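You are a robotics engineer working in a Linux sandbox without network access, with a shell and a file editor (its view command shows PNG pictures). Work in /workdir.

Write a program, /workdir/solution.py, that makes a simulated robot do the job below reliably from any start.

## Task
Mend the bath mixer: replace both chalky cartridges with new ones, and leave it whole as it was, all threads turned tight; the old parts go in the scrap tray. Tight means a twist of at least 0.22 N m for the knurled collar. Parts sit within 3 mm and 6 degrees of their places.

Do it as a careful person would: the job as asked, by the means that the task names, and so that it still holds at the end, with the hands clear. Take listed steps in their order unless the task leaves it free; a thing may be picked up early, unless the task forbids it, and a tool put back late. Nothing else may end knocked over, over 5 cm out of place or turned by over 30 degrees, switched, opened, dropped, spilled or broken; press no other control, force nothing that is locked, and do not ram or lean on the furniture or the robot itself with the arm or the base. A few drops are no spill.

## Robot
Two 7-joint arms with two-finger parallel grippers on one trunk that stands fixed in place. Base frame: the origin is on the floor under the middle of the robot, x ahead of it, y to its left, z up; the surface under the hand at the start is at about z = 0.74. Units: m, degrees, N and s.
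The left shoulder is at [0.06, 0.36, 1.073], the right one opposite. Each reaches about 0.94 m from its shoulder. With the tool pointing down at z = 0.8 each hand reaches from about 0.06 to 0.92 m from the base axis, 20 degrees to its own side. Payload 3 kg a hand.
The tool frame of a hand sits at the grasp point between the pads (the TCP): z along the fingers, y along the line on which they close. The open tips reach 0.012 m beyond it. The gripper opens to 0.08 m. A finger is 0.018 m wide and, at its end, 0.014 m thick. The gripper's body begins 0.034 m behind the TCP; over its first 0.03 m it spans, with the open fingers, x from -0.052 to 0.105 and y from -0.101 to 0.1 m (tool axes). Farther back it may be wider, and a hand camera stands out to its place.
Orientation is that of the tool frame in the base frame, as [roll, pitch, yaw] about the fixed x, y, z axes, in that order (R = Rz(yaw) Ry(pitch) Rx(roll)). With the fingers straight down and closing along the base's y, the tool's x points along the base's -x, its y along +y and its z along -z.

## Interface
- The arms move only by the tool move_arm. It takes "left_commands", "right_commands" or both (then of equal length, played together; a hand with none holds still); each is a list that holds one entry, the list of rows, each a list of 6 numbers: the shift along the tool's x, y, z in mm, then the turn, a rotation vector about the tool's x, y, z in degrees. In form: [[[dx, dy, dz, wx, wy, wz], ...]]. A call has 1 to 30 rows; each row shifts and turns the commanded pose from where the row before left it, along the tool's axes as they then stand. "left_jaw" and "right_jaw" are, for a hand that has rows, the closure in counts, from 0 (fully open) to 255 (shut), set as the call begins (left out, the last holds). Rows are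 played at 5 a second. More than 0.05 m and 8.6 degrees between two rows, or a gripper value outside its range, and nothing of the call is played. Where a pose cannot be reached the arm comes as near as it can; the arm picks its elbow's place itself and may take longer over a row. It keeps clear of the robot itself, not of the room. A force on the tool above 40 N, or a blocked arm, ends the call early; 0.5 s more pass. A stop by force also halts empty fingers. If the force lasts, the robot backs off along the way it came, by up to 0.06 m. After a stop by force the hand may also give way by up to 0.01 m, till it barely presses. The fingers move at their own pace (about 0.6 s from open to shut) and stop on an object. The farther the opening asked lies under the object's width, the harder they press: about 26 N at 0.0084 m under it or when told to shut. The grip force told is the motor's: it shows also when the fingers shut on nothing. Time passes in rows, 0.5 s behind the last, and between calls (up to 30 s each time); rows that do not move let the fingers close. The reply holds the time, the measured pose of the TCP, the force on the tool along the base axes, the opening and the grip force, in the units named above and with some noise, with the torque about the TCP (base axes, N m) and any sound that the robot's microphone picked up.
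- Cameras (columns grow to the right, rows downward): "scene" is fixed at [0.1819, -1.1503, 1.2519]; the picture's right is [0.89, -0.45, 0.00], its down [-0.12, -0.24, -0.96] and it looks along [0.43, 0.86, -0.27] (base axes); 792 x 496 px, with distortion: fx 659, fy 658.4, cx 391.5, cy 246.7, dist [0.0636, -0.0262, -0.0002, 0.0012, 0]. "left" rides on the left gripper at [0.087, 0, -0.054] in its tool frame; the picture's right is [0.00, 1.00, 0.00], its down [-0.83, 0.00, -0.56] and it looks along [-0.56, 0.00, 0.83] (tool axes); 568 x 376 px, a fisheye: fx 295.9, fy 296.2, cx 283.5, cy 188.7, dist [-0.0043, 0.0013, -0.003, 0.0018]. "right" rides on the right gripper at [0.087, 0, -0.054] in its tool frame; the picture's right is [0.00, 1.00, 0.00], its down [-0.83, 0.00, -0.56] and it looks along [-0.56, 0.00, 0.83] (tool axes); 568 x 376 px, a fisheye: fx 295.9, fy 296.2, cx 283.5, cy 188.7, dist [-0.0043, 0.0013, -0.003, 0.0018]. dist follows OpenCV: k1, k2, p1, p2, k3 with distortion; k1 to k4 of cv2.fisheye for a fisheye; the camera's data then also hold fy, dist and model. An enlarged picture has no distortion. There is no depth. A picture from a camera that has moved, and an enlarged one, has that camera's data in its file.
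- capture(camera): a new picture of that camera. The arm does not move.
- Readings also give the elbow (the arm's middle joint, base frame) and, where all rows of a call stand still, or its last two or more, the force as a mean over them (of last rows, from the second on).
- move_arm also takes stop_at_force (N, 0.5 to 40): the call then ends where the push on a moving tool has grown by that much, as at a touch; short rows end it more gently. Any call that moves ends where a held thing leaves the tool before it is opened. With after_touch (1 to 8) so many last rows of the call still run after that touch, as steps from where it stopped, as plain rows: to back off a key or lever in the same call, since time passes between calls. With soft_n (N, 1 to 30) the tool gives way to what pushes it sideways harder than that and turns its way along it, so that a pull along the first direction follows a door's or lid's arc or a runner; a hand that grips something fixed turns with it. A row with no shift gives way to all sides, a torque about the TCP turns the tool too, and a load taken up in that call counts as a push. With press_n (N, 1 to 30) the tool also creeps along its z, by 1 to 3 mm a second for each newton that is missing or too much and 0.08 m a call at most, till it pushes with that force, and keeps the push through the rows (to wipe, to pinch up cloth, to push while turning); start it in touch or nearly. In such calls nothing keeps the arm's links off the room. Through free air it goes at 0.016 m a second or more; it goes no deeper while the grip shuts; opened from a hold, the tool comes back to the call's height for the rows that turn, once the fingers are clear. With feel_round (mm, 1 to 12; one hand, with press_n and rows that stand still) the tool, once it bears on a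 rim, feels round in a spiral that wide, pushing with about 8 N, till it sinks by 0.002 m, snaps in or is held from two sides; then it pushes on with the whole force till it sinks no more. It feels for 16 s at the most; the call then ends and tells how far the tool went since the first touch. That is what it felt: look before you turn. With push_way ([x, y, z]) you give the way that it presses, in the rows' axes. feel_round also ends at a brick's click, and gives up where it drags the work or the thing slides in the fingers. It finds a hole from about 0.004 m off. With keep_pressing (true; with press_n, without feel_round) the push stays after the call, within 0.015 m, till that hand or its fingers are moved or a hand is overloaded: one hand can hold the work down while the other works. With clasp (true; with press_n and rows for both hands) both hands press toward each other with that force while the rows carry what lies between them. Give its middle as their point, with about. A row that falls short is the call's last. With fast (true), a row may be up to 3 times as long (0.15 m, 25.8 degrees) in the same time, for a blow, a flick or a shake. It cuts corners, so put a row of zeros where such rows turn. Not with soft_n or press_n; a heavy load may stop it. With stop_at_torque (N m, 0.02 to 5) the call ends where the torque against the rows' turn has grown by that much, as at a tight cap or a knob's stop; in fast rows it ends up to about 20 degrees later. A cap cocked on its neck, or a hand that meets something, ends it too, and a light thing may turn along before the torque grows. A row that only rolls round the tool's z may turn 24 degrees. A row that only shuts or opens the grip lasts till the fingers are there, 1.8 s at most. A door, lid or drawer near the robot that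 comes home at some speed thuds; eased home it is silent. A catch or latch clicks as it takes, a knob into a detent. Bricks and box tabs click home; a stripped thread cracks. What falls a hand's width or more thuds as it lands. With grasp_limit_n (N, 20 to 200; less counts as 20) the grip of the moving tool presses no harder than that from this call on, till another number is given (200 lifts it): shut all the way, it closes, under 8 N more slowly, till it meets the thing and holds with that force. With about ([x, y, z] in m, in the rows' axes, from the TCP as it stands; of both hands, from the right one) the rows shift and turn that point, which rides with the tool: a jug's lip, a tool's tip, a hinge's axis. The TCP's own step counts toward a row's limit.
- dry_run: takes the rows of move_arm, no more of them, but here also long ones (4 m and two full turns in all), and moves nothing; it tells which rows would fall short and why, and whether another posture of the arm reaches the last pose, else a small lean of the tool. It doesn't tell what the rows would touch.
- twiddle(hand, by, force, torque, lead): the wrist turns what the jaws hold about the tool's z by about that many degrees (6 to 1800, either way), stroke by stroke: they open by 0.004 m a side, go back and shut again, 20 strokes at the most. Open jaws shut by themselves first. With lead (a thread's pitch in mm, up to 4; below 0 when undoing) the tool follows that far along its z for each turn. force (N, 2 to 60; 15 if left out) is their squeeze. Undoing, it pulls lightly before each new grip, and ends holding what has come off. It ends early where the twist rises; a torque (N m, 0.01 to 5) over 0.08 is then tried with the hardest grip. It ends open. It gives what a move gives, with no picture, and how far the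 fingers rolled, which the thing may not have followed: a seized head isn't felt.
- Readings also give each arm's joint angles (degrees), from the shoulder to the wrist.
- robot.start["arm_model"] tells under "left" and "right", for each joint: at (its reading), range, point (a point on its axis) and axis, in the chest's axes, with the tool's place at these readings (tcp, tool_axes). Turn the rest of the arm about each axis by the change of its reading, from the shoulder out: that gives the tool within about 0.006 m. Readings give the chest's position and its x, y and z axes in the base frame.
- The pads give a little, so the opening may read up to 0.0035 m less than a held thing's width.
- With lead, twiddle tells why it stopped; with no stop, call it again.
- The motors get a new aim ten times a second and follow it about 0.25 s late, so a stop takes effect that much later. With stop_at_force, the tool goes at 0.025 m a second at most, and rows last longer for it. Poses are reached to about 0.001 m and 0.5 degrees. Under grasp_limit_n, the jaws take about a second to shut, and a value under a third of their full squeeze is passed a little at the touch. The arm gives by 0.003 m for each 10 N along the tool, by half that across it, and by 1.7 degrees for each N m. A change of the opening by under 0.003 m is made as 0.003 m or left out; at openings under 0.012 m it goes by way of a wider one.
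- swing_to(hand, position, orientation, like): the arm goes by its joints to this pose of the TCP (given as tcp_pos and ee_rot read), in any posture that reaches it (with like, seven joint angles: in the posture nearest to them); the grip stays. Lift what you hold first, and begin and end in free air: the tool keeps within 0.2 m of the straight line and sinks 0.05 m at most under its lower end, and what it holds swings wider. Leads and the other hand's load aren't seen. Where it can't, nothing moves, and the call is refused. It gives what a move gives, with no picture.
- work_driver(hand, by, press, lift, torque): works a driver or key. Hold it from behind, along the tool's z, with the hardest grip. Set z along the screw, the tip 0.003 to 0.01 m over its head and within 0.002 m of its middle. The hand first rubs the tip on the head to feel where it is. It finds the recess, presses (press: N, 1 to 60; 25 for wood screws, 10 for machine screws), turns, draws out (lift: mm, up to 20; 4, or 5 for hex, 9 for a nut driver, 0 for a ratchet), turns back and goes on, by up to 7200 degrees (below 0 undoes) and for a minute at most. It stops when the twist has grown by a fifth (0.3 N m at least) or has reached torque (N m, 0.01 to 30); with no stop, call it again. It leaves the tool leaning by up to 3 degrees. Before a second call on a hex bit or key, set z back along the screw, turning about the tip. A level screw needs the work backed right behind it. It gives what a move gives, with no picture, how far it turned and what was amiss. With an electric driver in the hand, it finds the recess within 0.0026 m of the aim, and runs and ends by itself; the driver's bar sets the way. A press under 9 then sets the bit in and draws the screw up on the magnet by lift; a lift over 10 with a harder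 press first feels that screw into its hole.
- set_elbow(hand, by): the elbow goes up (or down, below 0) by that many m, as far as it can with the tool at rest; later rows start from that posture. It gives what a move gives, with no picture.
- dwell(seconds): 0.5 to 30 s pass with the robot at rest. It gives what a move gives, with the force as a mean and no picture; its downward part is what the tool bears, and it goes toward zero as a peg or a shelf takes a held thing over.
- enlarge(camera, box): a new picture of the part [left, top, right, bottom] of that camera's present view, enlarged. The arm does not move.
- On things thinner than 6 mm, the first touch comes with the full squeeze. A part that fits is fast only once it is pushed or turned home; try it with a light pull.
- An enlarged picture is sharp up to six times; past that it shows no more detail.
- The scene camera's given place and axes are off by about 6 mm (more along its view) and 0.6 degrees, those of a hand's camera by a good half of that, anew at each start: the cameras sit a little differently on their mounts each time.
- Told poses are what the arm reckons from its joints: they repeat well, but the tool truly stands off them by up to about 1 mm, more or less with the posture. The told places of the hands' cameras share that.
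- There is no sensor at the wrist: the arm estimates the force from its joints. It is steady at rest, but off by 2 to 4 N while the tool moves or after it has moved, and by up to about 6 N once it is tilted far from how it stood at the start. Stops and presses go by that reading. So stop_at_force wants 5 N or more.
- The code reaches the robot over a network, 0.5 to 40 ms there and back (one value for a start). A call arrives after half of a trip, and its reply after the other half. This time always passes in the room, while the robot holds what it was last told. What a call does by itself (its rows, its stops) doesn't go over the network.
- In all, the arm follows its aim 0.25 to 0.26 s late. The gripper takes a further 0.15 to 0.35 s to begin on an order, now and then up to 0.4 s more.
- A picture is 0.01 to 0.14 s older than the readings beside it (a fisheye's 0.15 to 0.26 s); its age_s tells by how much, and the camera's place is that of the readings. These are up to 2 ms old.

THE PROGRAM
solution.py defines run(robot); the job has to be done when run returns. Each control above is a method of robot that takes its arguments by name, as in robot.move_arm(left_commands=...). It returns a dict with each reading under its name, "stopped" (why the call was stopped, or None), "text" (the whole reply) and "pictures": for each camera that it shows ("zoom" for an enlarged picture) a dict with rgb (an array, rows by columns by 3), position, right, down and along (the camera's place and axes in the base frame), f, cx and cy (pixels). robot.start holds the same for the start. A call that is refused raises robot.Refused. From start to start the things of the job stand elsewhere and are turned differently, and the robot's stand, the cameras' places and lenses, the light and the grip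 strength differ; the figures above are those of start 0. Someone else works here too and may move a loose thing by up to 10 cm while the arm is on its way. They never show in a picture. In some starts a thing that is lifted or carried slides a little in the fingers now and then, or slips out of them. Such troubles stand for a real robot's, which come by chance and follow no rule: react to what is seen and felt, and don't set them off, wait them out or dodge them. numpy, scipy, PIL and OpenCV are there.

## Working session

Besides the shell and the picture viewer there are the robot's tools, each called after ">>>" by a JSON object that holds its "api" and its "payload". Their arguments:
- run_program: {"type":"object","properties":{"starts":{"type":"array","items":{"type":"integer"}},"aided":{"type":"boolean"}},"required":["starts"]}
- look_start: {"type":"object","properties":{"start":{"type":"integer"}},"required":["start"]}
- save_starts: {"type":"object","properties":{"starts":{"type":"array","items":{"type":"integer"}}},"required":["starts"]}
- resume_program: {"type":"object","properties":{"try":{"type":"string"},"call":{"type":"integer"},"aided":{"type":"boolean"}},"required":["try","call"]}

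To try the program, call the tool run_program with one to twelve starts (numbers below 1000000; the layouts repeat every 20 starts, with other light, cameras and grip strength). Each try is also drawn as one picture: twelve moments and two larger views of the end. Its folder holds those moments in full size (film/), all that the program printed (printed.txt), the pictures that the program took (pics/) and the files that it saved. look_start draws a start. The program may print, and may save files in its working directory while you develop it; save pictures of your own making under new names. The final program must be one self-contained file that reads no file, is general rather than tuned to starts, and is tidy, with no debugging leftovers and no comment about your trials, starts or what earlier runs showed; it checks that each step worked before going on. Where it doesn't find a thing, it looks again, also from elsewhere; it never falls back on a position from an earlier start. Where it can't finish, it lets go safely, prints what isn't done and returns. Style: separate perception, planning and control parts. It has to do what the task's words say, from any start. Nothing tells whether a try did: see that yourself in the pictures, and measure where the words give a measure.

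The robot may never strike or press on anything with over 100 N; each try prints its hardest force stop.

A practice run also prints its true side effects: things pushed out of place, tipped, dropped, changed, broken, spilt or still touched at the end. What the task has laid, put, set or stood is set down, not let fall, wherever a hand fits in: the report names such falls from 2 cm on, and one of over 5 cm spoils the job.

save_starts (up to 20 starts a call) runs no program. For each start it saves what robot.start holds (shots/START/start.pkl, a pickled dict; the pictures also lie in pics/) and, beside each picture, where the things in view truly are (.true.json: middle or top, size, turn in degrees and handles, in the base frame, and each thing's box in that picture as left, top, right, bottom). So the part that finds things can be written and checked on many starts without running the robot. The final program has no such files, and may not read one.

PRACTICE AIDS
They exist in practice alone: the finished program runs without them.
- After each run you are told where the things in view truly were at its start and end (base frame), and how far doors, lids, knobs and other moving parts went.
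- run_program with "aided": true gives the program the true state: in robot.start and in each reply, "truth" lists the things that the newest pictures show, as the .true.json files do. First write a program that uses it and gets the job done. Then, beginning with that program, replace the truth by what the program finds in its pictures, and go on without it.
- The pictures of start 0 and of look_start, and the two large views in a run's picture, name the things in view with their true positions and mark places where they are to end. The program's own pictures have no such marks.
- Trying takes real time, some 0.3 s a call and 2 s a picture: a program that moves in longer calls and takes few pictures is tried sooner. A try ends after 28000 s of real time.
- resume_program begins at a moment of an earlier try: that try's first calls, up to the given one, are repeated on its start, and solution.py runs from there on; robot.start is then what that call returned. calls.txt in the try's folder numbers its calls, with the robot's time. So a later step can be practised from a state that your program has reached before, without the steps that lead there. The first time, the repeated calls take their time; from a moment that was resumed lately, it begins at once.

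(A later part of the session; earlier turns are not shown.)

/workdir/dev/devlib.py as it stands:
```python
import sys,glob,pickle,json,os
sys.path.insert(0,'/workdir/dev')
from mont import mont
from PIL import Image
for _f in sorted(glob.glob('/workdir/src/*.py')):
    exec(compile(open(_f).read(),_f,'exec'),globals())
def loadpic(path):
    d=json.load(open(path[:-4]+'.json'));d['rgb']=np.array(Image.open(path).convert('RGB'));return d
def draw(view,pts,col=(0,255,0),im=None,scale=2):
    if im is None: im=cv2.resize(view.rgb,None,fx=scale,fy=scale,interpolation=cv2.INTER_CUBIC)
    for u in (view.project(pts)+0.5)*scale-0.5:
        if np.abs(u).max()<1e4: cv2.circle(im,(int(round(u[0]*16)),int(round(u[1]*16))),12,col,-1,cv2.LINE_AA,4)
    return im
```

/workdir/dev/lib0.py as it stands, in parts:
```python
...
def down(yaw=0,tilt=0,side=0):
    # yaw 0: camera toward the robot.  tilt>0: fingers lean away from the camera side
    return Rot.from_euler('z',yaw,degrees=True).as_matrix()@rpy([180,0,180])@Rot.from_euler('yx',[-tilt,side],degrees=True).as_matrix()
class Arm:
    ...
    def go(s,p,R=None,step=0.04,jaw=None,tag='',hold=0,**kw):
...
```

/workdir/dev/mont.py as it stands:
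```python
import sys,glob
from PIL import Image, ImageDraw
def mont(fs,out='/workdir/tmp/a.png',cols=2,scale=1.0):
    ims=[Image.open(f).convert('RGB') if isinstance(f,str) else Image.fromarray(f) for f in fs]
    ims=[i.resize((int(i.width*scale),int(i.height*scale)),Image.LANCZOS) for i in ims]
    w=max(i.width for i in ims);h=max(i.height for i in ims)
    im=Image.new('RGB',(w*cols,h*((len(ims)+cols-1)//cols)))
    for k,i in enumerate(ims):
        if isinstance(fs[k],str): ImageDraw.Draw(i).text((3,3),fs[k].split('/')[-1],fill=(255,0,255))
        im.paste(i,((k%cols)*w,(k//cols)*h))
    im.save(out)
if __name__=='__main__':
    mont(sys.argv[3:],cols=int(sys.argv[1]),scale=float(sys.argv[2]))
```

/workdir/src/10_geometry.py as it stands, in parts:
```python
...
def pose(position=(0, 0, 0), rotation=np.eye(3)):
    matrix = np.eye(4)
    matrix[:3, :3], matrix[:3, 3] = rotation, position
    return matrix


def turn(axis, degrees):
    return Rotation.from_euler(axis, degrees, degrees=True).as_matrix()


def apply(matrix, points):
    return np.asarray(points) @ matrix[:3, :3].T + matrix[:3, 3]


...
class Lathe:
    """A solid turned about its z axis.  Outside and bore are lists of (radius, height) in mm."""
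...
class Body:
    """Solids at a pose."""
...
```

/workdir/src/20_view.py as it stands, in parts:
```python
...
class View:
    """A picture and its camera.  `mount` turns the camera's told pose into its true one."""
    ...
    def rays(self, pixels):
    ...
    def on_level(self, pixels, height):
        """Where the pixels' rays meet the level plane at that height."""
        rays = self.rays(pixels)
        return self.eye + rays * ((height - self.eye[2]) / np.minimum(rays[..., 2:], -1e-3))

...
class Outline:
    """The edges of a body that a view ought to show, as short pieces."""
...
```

View /workdir/tmp/a.png

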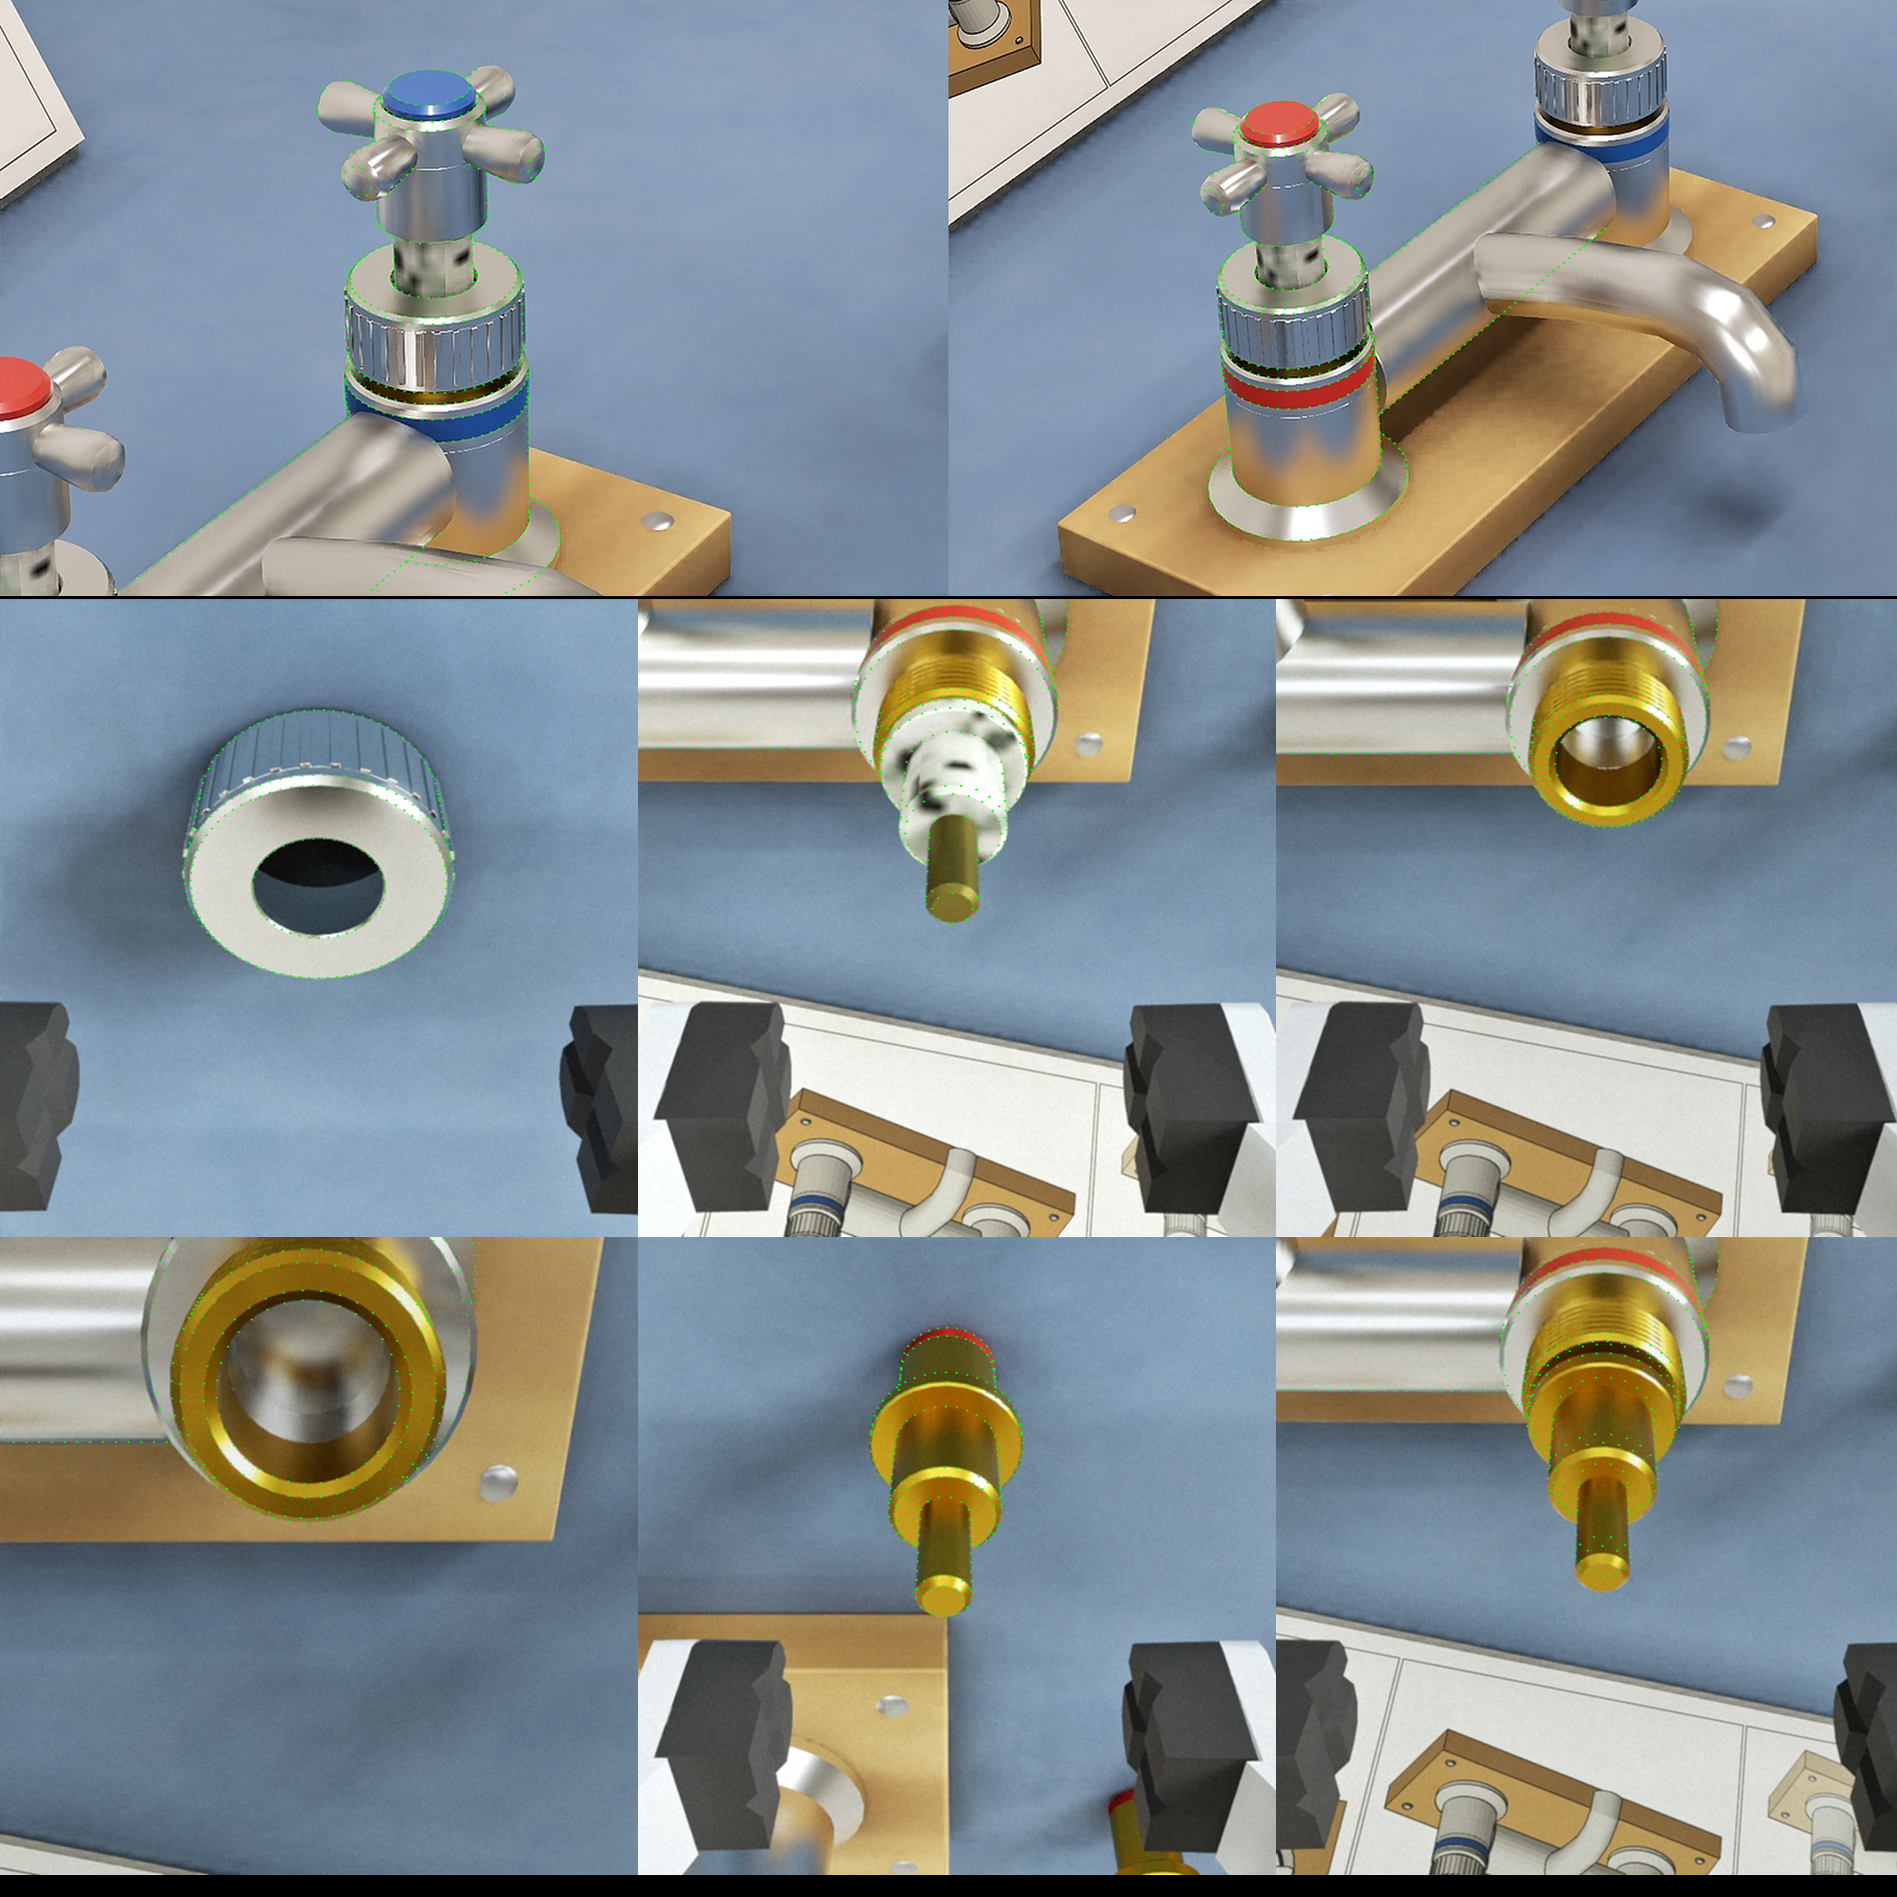

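```bash
cd /workdir && cat > /tmp/g.py <<'E'
import sys;sys.path.insert(0,'/workdir/dev')
from devlib import *
def things(s):
    out={}
    for c in ('scene','left','right'):
        for t in json.load(open(f'/workdir/shots/{s}/pics/000_{c}.true.json'))['things']:
            if 'centre' in t: out[(t['name'],tuple(t['centre']))]=t
    return list(out.values())
names=set()
for s in range(20):
    T=things(s);names|={t['name'] for t in T}
    hot=[t for t in T if t['name']=='hot tap handle'][0]['centre'];m=np.array(hot[:2])-[0,0.075]
    d=pickle.load(open(f'/workdir/shots/{s}/start.pkl','rb'))
    print(s,m.round(3),'cart',[tuple(int(round(v)) for v in (np.array(t['centre'][:2])-m)*1000) for t in T if t['name']=='brass cartridge'],'tray',[(t['centre'][:2],t['yaw']) for t in T if 'tray' in t['name']],[ (t['name'],t['centre'],t['size'],t['yaw']) for t in T if t['name'] not in('brass cartridge','hot tap handle','cold tap handle','knurled collar','chalky cartridge','scrap tray','spares block')][:1],np.round(d['left_tcp_pos'],2),np.round(d['right_tcp_pos'],2))
print(names)
v=View(loadpic('/workdir/runs/002_start2/pics/005_zoom.png'));off=np.array([-8.24,-7.13,-2.48])*MM
for px in [(110,524),(870,214)]:
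    print(v.on_level(np.array(px)/1.2,0.76+off[2])-off-[0.78,0.02,0])
for px in [(815,420),(795,312),(730,290),(550,272)]:
    r=v.rays(np.array(px)/1.2);t=(0.02+off[1]-v.eye[1])/r[1];print('spout',v.eye+t*r-off-[0.78,0.02,0.74])
E
python3 /tmp/g.py; grep -h "dry" -r runs/*/printed.txt runs/*/calls.txt | head
```

```text
0 [ 0.73 -0.03] cart [(68, 123), (-40, 366)] tray [] [] [0.59 0.19 1.1 ] [ 0.49 -0.2   1.08]
1 [0.68 0.07] cart [(-72, 217), (-19, 370)] tray [([0.553, -0.214], -120.0)] [('leaflet', [0.914, 0.065, 0.873], [0.42, 0.193, 0.265], -102.0)] [0.51 0.29 1.08] [ 0.64 -0.14  1.06]
2 [0.78 0.02] cart [(-161, 108), (-44, 180)] tray [([0.636, -0.25], -109.0)] [] [0.53 0.24 1.14] [ 0.62 -0.3   1.07]
3 [ 0.68 -0.03] cart [(34, 184), (-121, 126)] tray [([0.563, -0.213], -70.0)] [] [0.49 0.23 1.1 ] [ 0.48 -0.25  1.05]
4 [0.73 0.07] cart [(65, 71), (-128, 177)] tray [([0.735, -0.216], -75.0)] [('leaflet', [0.955, 0.17, 0.873], [0.42, 0.193, 0.265], -94.0)] [0.6  0.27 1.05] [ 0.6  -0.24  1.04]
5 [ 0.73 -0.03] cart [(-155, 148), (78, 366)] tray [([0.665, -0.239], -85.0)] [] [0.51 0.19 1.14] [ 0.58 -0.21  1.07]
6 [0.68 0.02] cart [(102, 31), (139, 342)] tray [([0.709, -0.294], -56.0)] [] [0.53 0.22 1.06] [ 0.49 -0.22  1.07]
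7 [0.68 0.12] cart [(100, -29), (-106, 36)] tray [([0.609, -0.093], -96.0)] [] [0.45 0.3  1.05] [ 0.57 -0.12  1.05]
8 [0.68 0.02] cart [(108, 309), (-113, 113)] tray [([0.619, -0.312], -95.0)] [('leaflet', [0.874, -0.058, 0.873], [0.42, 0.193, 0.265], -90.0)] [0.47 0.21 1.15] [ 0.54 -0.14  1.08]
9 [0.68 0.02] cart [(145, 256), (115, 141)] tray [([0.754, -0.243], -112.0)] [] [0.6  0.33 1.11] [ 0.58 -0.21  1.13]
10 [ 0.68 -0.03] cart [(101, 120), (62, -41)] tray [([0.618, -0.363], -105.0)] [] [0.55 0.23 1.09] [ 0.57 -0.31  1.15]
11 [0.68 0.02] cart [(-120, 240), (-1, 174)] tray [([0.601, -0.221], -117.0)] [] [0.47 0.26 1.08] [ 0.62 -0.25  1.08]
12 [0.68 0.02] cart [(71, 22), (-51, 349)] tray [([0.655, -0.202], -115.0)] [('leaflet', [0.938, -0.036, 0.873], [0.42, 0.193, 0.265], -90.0)] [0.54 0.34 1.14] [ 0.66 -0.21  1.12]
13 [0.68 0.02] cart [(113, 143), (-96, 226)] tray [([0.607, -0.215], -54.0)] [] [0.5  0.23 1.06] [ 0.49 -0.19  1.12]
14 [0.68 0.12] cart [(104, 42), (-111, 250)] tray [([0.624, -0.167], -113.0)] [] [0.45 0.29 1.12] [ 0.65 -0.1   1.12]
15 [ 0.68 -0.03] cart [(74, 23), (-88, 238)] tray [([0.68, -0.273], -110.0)] [] [0.55 0.22 1.09] [ 0.64 -0.28  1.07]
16 [ 0.68 -0.08] cart [(-84, 395), (-99, 139)] tray [([0.623, -0.357], -112.0)] [] [0.57 0.16 1.14] [ 0.62 -0.26  1.09]
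17 [0.68 0.02] cart [(195, 283), (57, 170)] tray [([0.718, -0.303], -78.0)] [] [0.62 0.24 1.12] [ 0.59 -0.21  1.12]
18 [ 0.68 -0.03] cart [(-64, 27), (-103, 117)] tray [([0.634, -0.305], -116.0)] [('leaflet', [0.88, -0.143, 0.873], [0.42, 0.193, 0.265], -89.0)] [0.51 0.24 1.11] [ 0.55 -0.32  1.08]
19 [0.68 0.12] cart [(-115, 66), (87, 143)] tray [([0.649, -0.144], -56.0)] [] [0.54 0.4  1.1 ] [ 0.62 -0.19  1.07]
{'hot tap handle', 'knurled collar', 'chalky cartridge', 'leaflet', 'cold tap handle', 'spares block', 'scrap tray', 'brass cartridge'}
[0.04608593 0.12820487 0.76      ]
[-0.05193302 -0.12349492  0.76      ]
spout [-1.05661830e-01  4.85722573e-17  3.51358806e-02]
spout [-9.87681648e-02  4.85722573e-17  6.94075800e-02]
spout [-7.71025598e-02  4.85722573e-17  6.90736338e-02]
spout [-1.36573161e-02  4.85722573e-17  5.29103292e-02]
```

```bash
cd /workdir && cat > src/15_shapes.py <<'E'


def rod(start, end, radius):
    """A round bar between two points, all in mm."""
    start, end = np.array(start, float), np.array(end, float)
    rotation = Rotation.align_vectors([end - start], [UP])[0].as_matrix()
    return Lathe([(radius, 0), (radius, np.linalg.norm(end - start))], place=pose(start * MM, rotation), rims=[])


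def at_height(millimetres):
    return pose(UP * millimetres * MM)


# The loose parts have their origin in the middle of their underside.
CARTRIDGE = (Lathe([(9.5, 0), (9.5, 24), (13.5, 24), (13.5, 27.3), (12.9, 27.9), (9, 27.9), (9, 44.9), (8, 45.9),
                    (4, 45.9), (4, 63), (3, 64)],
                   rims=[(9.5, 0), (9.5, 3.5), (13.5, 24), (13.5, 27.3), (9, 27.9), (9, 44.9), (8, 45.9), (4, 45.9),
                         (4, 63), (3, 64)]),)
COLLAR = (Lathe([(20.1, 0), (20.1, 18), (19.1, 19)], [(15.5, 0), (15.5, 16), (9.4, 16), (9.4, 18.5), (9.9, 19)],
                rims=[(20.1, 0), (15.5, 0), (20.1, 18), (19.1, 19), (9.9, 19)]),)
HANDLE = (Lathe([(12.5, 0), (12.5, 28.4), (11, 29.9), (11, 32), (9, 33)],
                rims=[(12.5, 0), (12.5, 28.4), (11, 29.9), (9, 33)]),
          *(Lathe([(4.5, 11), (6.25, 26.4), (3.6, 28.5)], rims=[(3.6, 28.5)],
                  place=pose(UP * 21.9 * MM, turn("z", angle) @ turn("y", 90))) for angle in (0, 90, 180, 270)))

# The fixtures have their origin on the table.  The mixer's y axis points to the hot tap, its spout along -x.
PILLAR = (Lathe([(28.2, 20), (21.1, 26.1), (21.1, 67.6), (20.1, 68.6), (15.15, 68.6), (15.15, 82.9), (14.1, 84)],
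                [(10.2, 60), (10.2, 82.75), (11.45, 84)],
                rims=[(28.2, 20), (21.1, 26.1), (21.2, 59.25), (21.2, 65.25), (20.1, 68.6), (15.15, 82.9), (14.1, 84),
                      (10.2, 82.75), (11.45, 84)]),)
MIXER = (Box((-47, -126, 0), (47, 126, 20)), rod((0, -56, 47), (0, 56, 47), 17),
         rod((-12, 0, 52), (-78, 0, 68), 10.5), rod((-76, 0, 69), (-102, 0, 60), 10.5),
         rod((-100, 0, 64), (-107, 0, 35), 10.5))
TAP_SPACING = 0.150
TRAY = (Box((-60, -65, 0), (60, 65, 25), corner=12),)
TRAY_FLOOR = 4 * MM
LEAFLET = (Box((0, -210, 0), (3, 210, 298), place=pose(rotation=turn("y", 27))),)
E
cat > /tmp/g2.py <<'E'
import sys;sys.path.insert(0,'/workdir/dev')
from devlib import *
ims=[]
def ov(v,bodies,scale):
    im=None
    for b in bodies:
        o=Outline(v,b,[c for c in bodies if c is not b],spacing=5);im=draw(v,apply(o.place,o.local),im=im,scale=scale)
    return im
v=View(loadpic('/workdir/runs/002_start2/pics/005_zoom.png'));off=np.array([-8.24,-7.13,-2.48])*MM
ims.append(ov(v,[Body(MIXER,pose(off+[0.78,0.02,0.74]))],1.2))
log=pickle.load(open('/workdir/runs/010_start12/log.pkl','rb'))
print([(l['tag'],l['side'],l['p'].round(2)) for l in log])
for l in [l for l in log if l['tag']=='survey'][:5]:
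    v=View(l['pic'])
    ims.append(ov(v,[Body(MIXER,pose([0.68,0.02,0.74])),Body(TRAY,pose([0.655,-0.202,0.74],turn('z',-115))),Body(LEAFLET,pose([0.938-0.0965,-0.036,0.74]))],1.65))
mont(ims,cols=2)
E
python3 /tmp/g2.py
```

```text
[('survey', 'left', array([0.6 , 0.22, 1.1 ])), ('survey', 'right', array([ 0.6 , -0.16,  1.1 ])), ('tap', 'left', array([0.68, 0.1 , 0.96])), ('tap', 'left', array([0.68, 0.1 , 0.91])), ('tap', 'left', array([0.68, 0.1 , 0.91])), ('tap', 'left', array([0.71, 0.09, 0.94])), ('tap', 'left', array([0.68, 0.09, 0.91])), ('hand', 'left', array([0.68, 0.09, 0.91])), ('cart', 'left', array([0.75, 0.04, 0.93])), ('cart', 'left', array([0.63, 0.37, 0.93])), ('tap', 'right', array([ 0.68, -0.06,  0.96])), ('tap', 'right', array([ 0.68, -0.06,  0.91])), ('tap', 'right', array([ 0.68, -0.06,  0.91])), ('tap', 'right', array([ 0.71, -0.05,  0.94])), ('tap', 'right', array([ 0.68, -0.06,  0.91])), ('hand', 'right', array([ 0.68, -0.06,  0.91]))]
```

View /workdir/tmp/a.png

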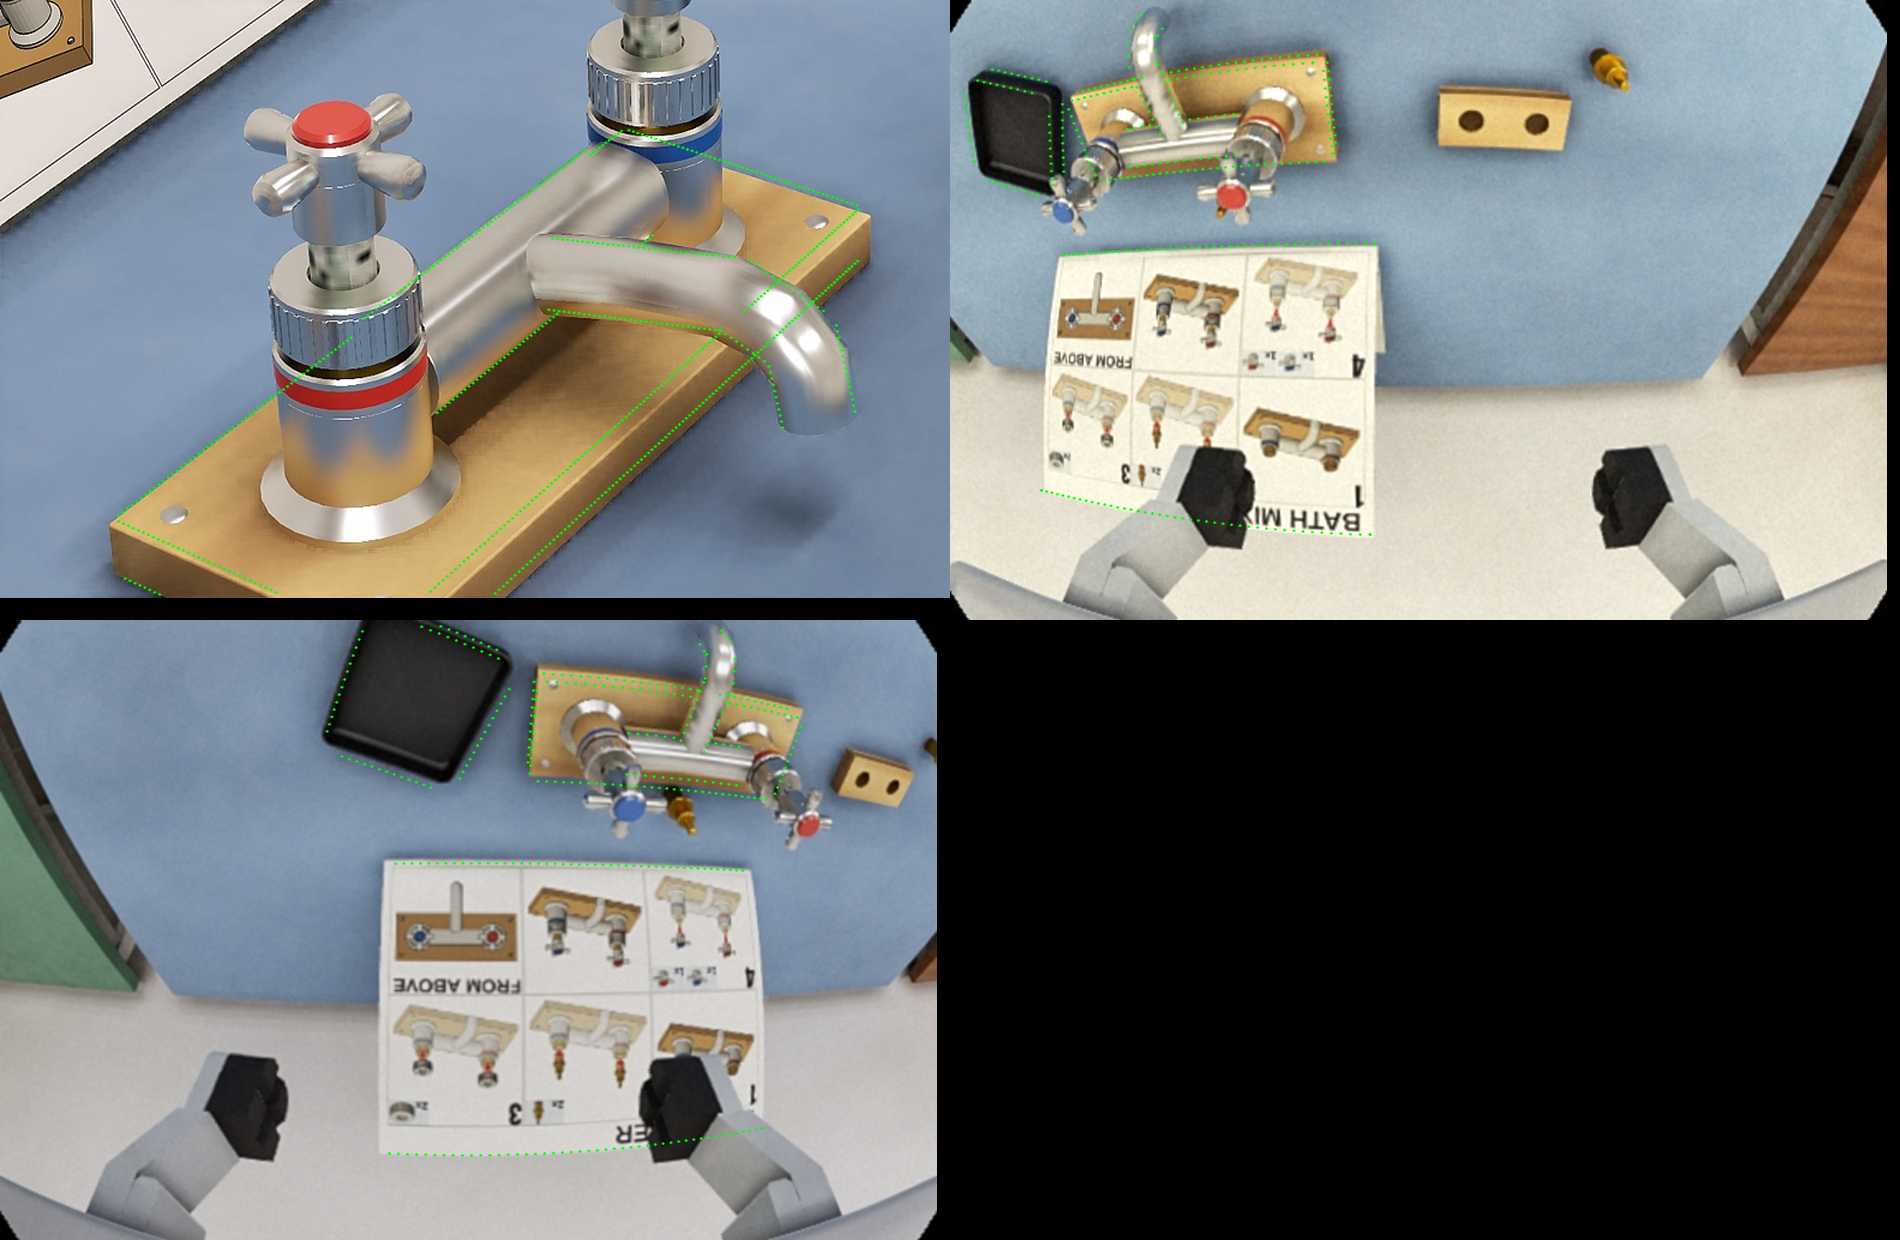

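```bash
cd /workdir && cat > /tmp/x.py <<'E'
import pickle
def run(robot):
    L=Arm(robot,'left');log=[]
    L.show=lambda *a:None
    sc=robot.start['pictures']['scene']
    def px(p):
        d=np.array(p)-sc['position'];z=d@sc['along'];return sc['cx']+sc['f']*(d@sc['right'])/z,sc['cy']+sc['f']*(d@sc['down'])/z
    for yaw,jaw in ((-10,0),(80,120),(-100,120),(-190,200)):
        if yaw<-50: L.go(L.cp,down(yaw+90))
        L.go([0.5,0.0,1.0],down(yaw),jaw=jaw,hold=4)
        u,v=px([0.5,0,1.09])
        rep=robot.enlarge(camera='scene',box=[u-130,v-85,u+130,v+85])
        log.append(dict(p=L.p,R=L.R,w=L.w,pic=rep['pictures']['zoom']))
    L.go(L.cp,down(-90));L.go(L.cp,down(0))
    pickle.dump(log,open('log.pkl','wb'))
    for rows in ([[-100,0,0,0,0,0]],[[-200,0,100,0,0,0],[-200,0,0,0,0,0]],[[0,0,0,0,0,-170]],[[0,0,0,0,0,170]],[[-100,0,200,0,0,0],[0,0,0,0,-70,0]],[[0,-250,50,0,0,0]]):
        r=robot.dry_run(left_commands=[rows]);print({k:v for k,v in r.items()})
E
cat dev/lib0.py /tmp/x.py > solution.py
```

```text
(no output)
```

>>> {"api": "run_program", "payload": {"starts": [3], "aided": true}}

```text
start 3: the program crashed; ended at 3 s after 2 calls; force stops 0; side effects: none; picture: runs/011_start3/film.png
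truly, at the start (base frame, m): brass cartridge middle [0.714, 0.154, 0.772], turned 75.0 degrees; hot tap handle middle [0.68, 0.045, 0.863], turned -90.0 degrees; brass cartridge middle [0.559, 0.096, 0.772], turned -28.0 degrees; cold tap handle middle [0.68, -0.105, 0.863], turned -90.0 degrees; knurled collar middle [0.68, 0.045, 0.821], turned -90.0 degrees; knurled collar middle [0.68, -0.105, 0.821], turned -90.0 degrees; chalky cartridge middle [0.68, 0.045, 0.832], turned -90.0 degrees; chalky cartridge middle [0.68, -0.105, 0.832], turned -90.0 degrees; scrap tray top [0.563, -0.213, 0.744], turned -70.0 degrees; scrap tray middle [0.563, -0.213, 0.752], turned -70.0 degrees; spares block middle [0.69, 0.24, 0.749], turned -90.0 degrees
truly, at the end (base frame, m): brass cartridge middle [0.714, 0.154, 0.772], turned 75.0 degrees; hot tap handle middle [0.68, 0.045, 0.863], turned -90.0 degrees; brass cartridge middle [0.559, 0.096, 0.772], turned -28.0 degrees; cold tap handle middle [0.68, -0.105, 0.863], turned -90.0 degrees; knurled collar middle [0.68, 0.045, 0.821], turned -90.0 degrees; knurled collar middle [0.68, -0.105, 0.821], turned -90.0 degrees; chalky cartridge middle [0.68, 0.045, 0.832], turned -90.0 degrees; chalky cartridge middle [0.68, -0.105, 0.832], turned -90.0 degrees; scrap tray top [0.563, -0.213, 0.744], turned -70.0 degrees; scrap tray middle [0.563, -0.213, 0.752], turned -70.0 degrees; spares block middle [0.69, 0.24, 0.749], turned -90.0 degrees
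Traceback (most recent call last):
  File "solution.py", line 67, in run
    rep=robot.enlarge(camera='scene',box=[u-130,v-85,u+130,v+85])
Refused: -2.939195887564381 is not a number from 0 to 496
```

```bash
cd /workdir && sed -i 's/\[0.5,0.0,1.0\]/[0.45,-0.1,0.93]/; s/px(\[0.5,0,1.09\])/px([0.45,-0.1,1.03]);v=max(v,111)/; s/u-130,v-85,u+130,v+85/u-150,v-110,u+150,v+110/' /tmp/x.py && sed -i "s/L=Arm(robot,'left');log=\[\]/L=Arm(robot,'left');log=[];R=Arm(robot,'right');R.show=lambda *a:None;R.go([0.75,-0.55,1.1])/" /tmp/x.py && cat dev/lib0.py /tmp/x.py > solution.py
```

```text
(no output)
```

>>> {"api": "run_program", "payload": {"starts": [3], "aided": true}}

```text
start 3: the program ran to its end; ended at 26 s after 19 calls; force stops 0; side effects: none; picture: runs/012_start3/film.png
truly, at the start (base frame, m): brass cartridge middle [0.714, 0.154, 0.772], turned 75.0 degrees; hot tap handle middle [0.68, 0.045, 0.863], turned -90.0 degrees; brass cartridge middle [0.559, 0.096, 0.772], turned -28.0 degrees; cold tap handle middle [0.68, -0.105, 0.863], turned -90.0 degrees; knurled collar middle [0.68, 0.045, 0.821], turned -90.0 degrees; knurled collar middle [0.68, -0.105, 0.821], turned -90.0 degrees; chalky cartridge middle [0.68, 0.045, 0.832], turned -90.0 degrees; chalky cartridge middle [0.68, -0.105, 0.832], turned -90.0 degrees; scrap tray top [0.563, -0.213, 0.744], turned -70.0 degrees; scrap tray middle [0.563, -0.213, 0.752], turned -70.0 degrees; spares block middle [0.69, 0.24, 0.749], turned -90.0 degrees
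truly, at the end (base frame, m): brass cartridge middle [0.714, 0.154, 0.772], turned 75.0 degrees; hot tap handle middle [0.68, 0.045, 0.863], turned -90.0 degrees; brass cartridge middle [0.559, 0.096, 0.772], turned -28.0 degrees; cold tap handle middle [0.68, -0.105, 0.863], turned -90.0 degrees; knurled collar middle [0.68, 0.045, 0.821], turned -90.0 degrees; knurled collar middle [0.68, -0.105, 0.821], turned -90.0 degrees; chalky cartridge middle [0.68, 0.045, 0.832], turned -90.0 degrees; chalky cartridge middle [0.68, -0.105, 0.832], turned -90.0 degrees; scrap tray top [0.563, -0.213, 0.744], turned -70.0 degrees; scrap tray middle [0.563, -0.213, 0.752], turned -70.0 degrees
t': 0, 'foot_top_z': [0.812, 0.831]}, {'name': 'chalky cartridge', 'centre': [0.68, 0.045, 0.832], 'size': [0.027, 0.027, 0.064], 'yaw': -90.0, 'tilt': 0, 'foot_top_z': [0.8, 0.864]}, {'name': 'chalky cartridge', 'centre': [0.68, -0.105, 0.832], 'size': [0.027, 0.027, 0.064], 'yaw': -90.0, 'tilt': 0, 'foot_top_z': [0.8, 0.864]}, {'name': 'scrap tray', 'top': [0.563, -0.213, 0.744], 'size': [0.108, 0.118], 'yaw': -70.0}, {'name': 'scrap tray', 'centre': [0.563, -0.213, 0.752], 'size': [0.12, 0.13, 0.025], 'yaw': -70.0, 'tilt': 0, 'foot_top_z': [0.74, 0.765]}], 'pictures': {}}
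{'stopped': None, 'text': 'left hand would fall short: row 1 (row 1: the arm is stretched; short by 0.003 m and 0.0 degrees; no clear posture reaches the last pose from here; it does with the tool turned by [-30.0, 0.0, 0.0] degrees about the base axes)', 'left hand would fall short': 'row 1 (row 1: the arm is stretched; short by 0.003 m and 0.0 degrees; no clear posture reaches the last pose from here; it does with the tool turned by [-30.0, 0.0, 0.0] degrees about the base axes)', 'truth': [{'name': 'brass cartridge', 'centre': [0.714, 0.154, 0.772], 'size': [0.027, 0.027, 0.064], 'yaw': 75.0, 'tilt': 0, 'foot_top_z': [0.74, 0.804]}, {'name': 'hot tap handle', 'centre': [0.68, 0.045, 0.863], 'size': [0.057, 0.057, 0.033], 'yaw': -90.0, 'tilt': 0, 'foot_top_z': [0.846, 0.879]}, {'name': 'brass cartridge', 'centre': [0.559, 0.096, 0.772], 'size': [0.027, 0.027, 0.064], 'yaw': -28.0, 'tilt': 0, 'foot_top_z': [0.74, 0.804]}, {'name': 'cold tap handle', 'centre': [0.68, -0.105, 0.863], 'size': [0.057, 0.057, 0.033], 'yaw': -90.0, 'tilt': 0, 'foot_top_z': [0.846, 0.879]}, {'name': 'knurled collar', 'centre': [0.68, 0.045, 0.821], 'size': [0.04, 0.04, 0.019], 'yaw': -90.0, 'tilt': 0, 'foot_top_z': [0.812, 0.831]}, {'name': 'knurled collar', 'centre': [0.68, -0.105, 0.821], 'size': [0.04, 0.04, 0.019], 'yaw': -90.0, 'tilt': 0, 'foot_top_z': [0.812, 0.831]}, {'name': 'chalky cartridge', 'centre': [0.68, 0.045, 0.832], 'size': [0.027, 0.027, 0.064], 'yaw': -90.0, 'tilt': 0, 'foot_top_z': [0.8, 0.864]}, {'name': 'chalky cartridge', 'centre': [0.68, -0.105, 0.832], 'size': [0.027, 0.027, 0.064], 'yaw': -90.0, 'tilt': 0, 'foot_top_z': [0.8, 0.864]}, {'name': 'scrap tray', 'top': [0.563, -0.213, 0.744], 'size': [0.108, 0.118], 'yaw': -70.0}, {'name': 'scrap tray', 'centre': [0.563,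 -0.213, 0.752], 'size': [0.12, 0.13, 0.025], 'yaw': -70.0, 'tilt': 0, 'foot_top_z': [0.74, 0.765]}], 'pictures': {}}
```

```bash
cd /workdir && sed "s/'truth'.*//" runs/012_start3/printed.txt | cut -c1-600; cat > /tmp/g3.py <<'E'
import sys;sys.path.insert(0,'/workdir/dev')
from devlib import *
log=pickle.load(open('/workdir/runs/012_start3/log.pkl','rb'))
ims=[]
for l in log:
    v=View(l['pic']);T=pose(l['p'],l['R']);print(l['w'])
    im=cv2.resize(v.rgb,None,fx=1.2,fy=1.2)
    for z in range(-300,21,20):
        pts=[[x,0,z] for x in range(-100,121,20)] if abs(l['R'][0,0])>0.7 else [[0,y,z] for y in range(-120,121,20)]
        draw(v,apply(T,np.array(pts)*MM),(255,0,0) if z%100==0 else (0,200,0),im=im,scale=1.2)
    draw(v,apply(T,np.array([[0,0,0],[87,0,-54]])*MM),(0,0,255),im=im,scale=1.2)
    ims.append(im)
mont(ims,cols=2)
E
python3 /tmp/g3.py
```

```text
{'stopped': None, 'text': 'every row is in reach', 'every row is in reach': '', 
{'stopped': None, 'text': 'left hand would fall short: row 2 (row 2: the arm is stretched; short by 0.128 m and 0.0 degrees; no clear posture reaches the last pose from here)', 'left hand would fall short': 'row 2 (row 2: the arm is stretched; short by 0.128 m and 0.0 degrees; no clear posture reaches the last pose from here)', 
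{'stopped': None, 'text': 'left hand would fall short: row 1 (row 1: joint 7 at its end (1 is at the shoulder); short by 0.0 m and 58.0 degrees; another posture of the arm reaches the last pose)', 'left hand would fall short': 'row 1 (row 1: joint 7 at its end (1 is at the shoulder); short by 0.0 m and 58.0 degrees; another posture of the arm reaches the last pose)', 
{'stopped': None, 'text': 'every row is in reach', 'every row is in reach': '', 
{'stopped': None, 'text': 'every row is in reach', 'every row is in reach': '', 
{'stopped': None, 'text': 'left hand would fall short: row 1 (row 1: the arm is stretched; short by 0.003 m and 0.0 degrees; no clear posture reaches the last pose from here; it does with the tool turned by [-30.0, 0.0, 0.0] degrees about the base axes)', 'left hand would fall short': 'row 1 (row 1: the arm is stretched; short by 0.003 m and 0.0 degrees; no clear posture reaches the last pose from here; it does with the tool turned by [-30.0, 0.0, 0.0] degrees about the base axes)', 
0.0799
0.0419
0.0419
0.0169
```

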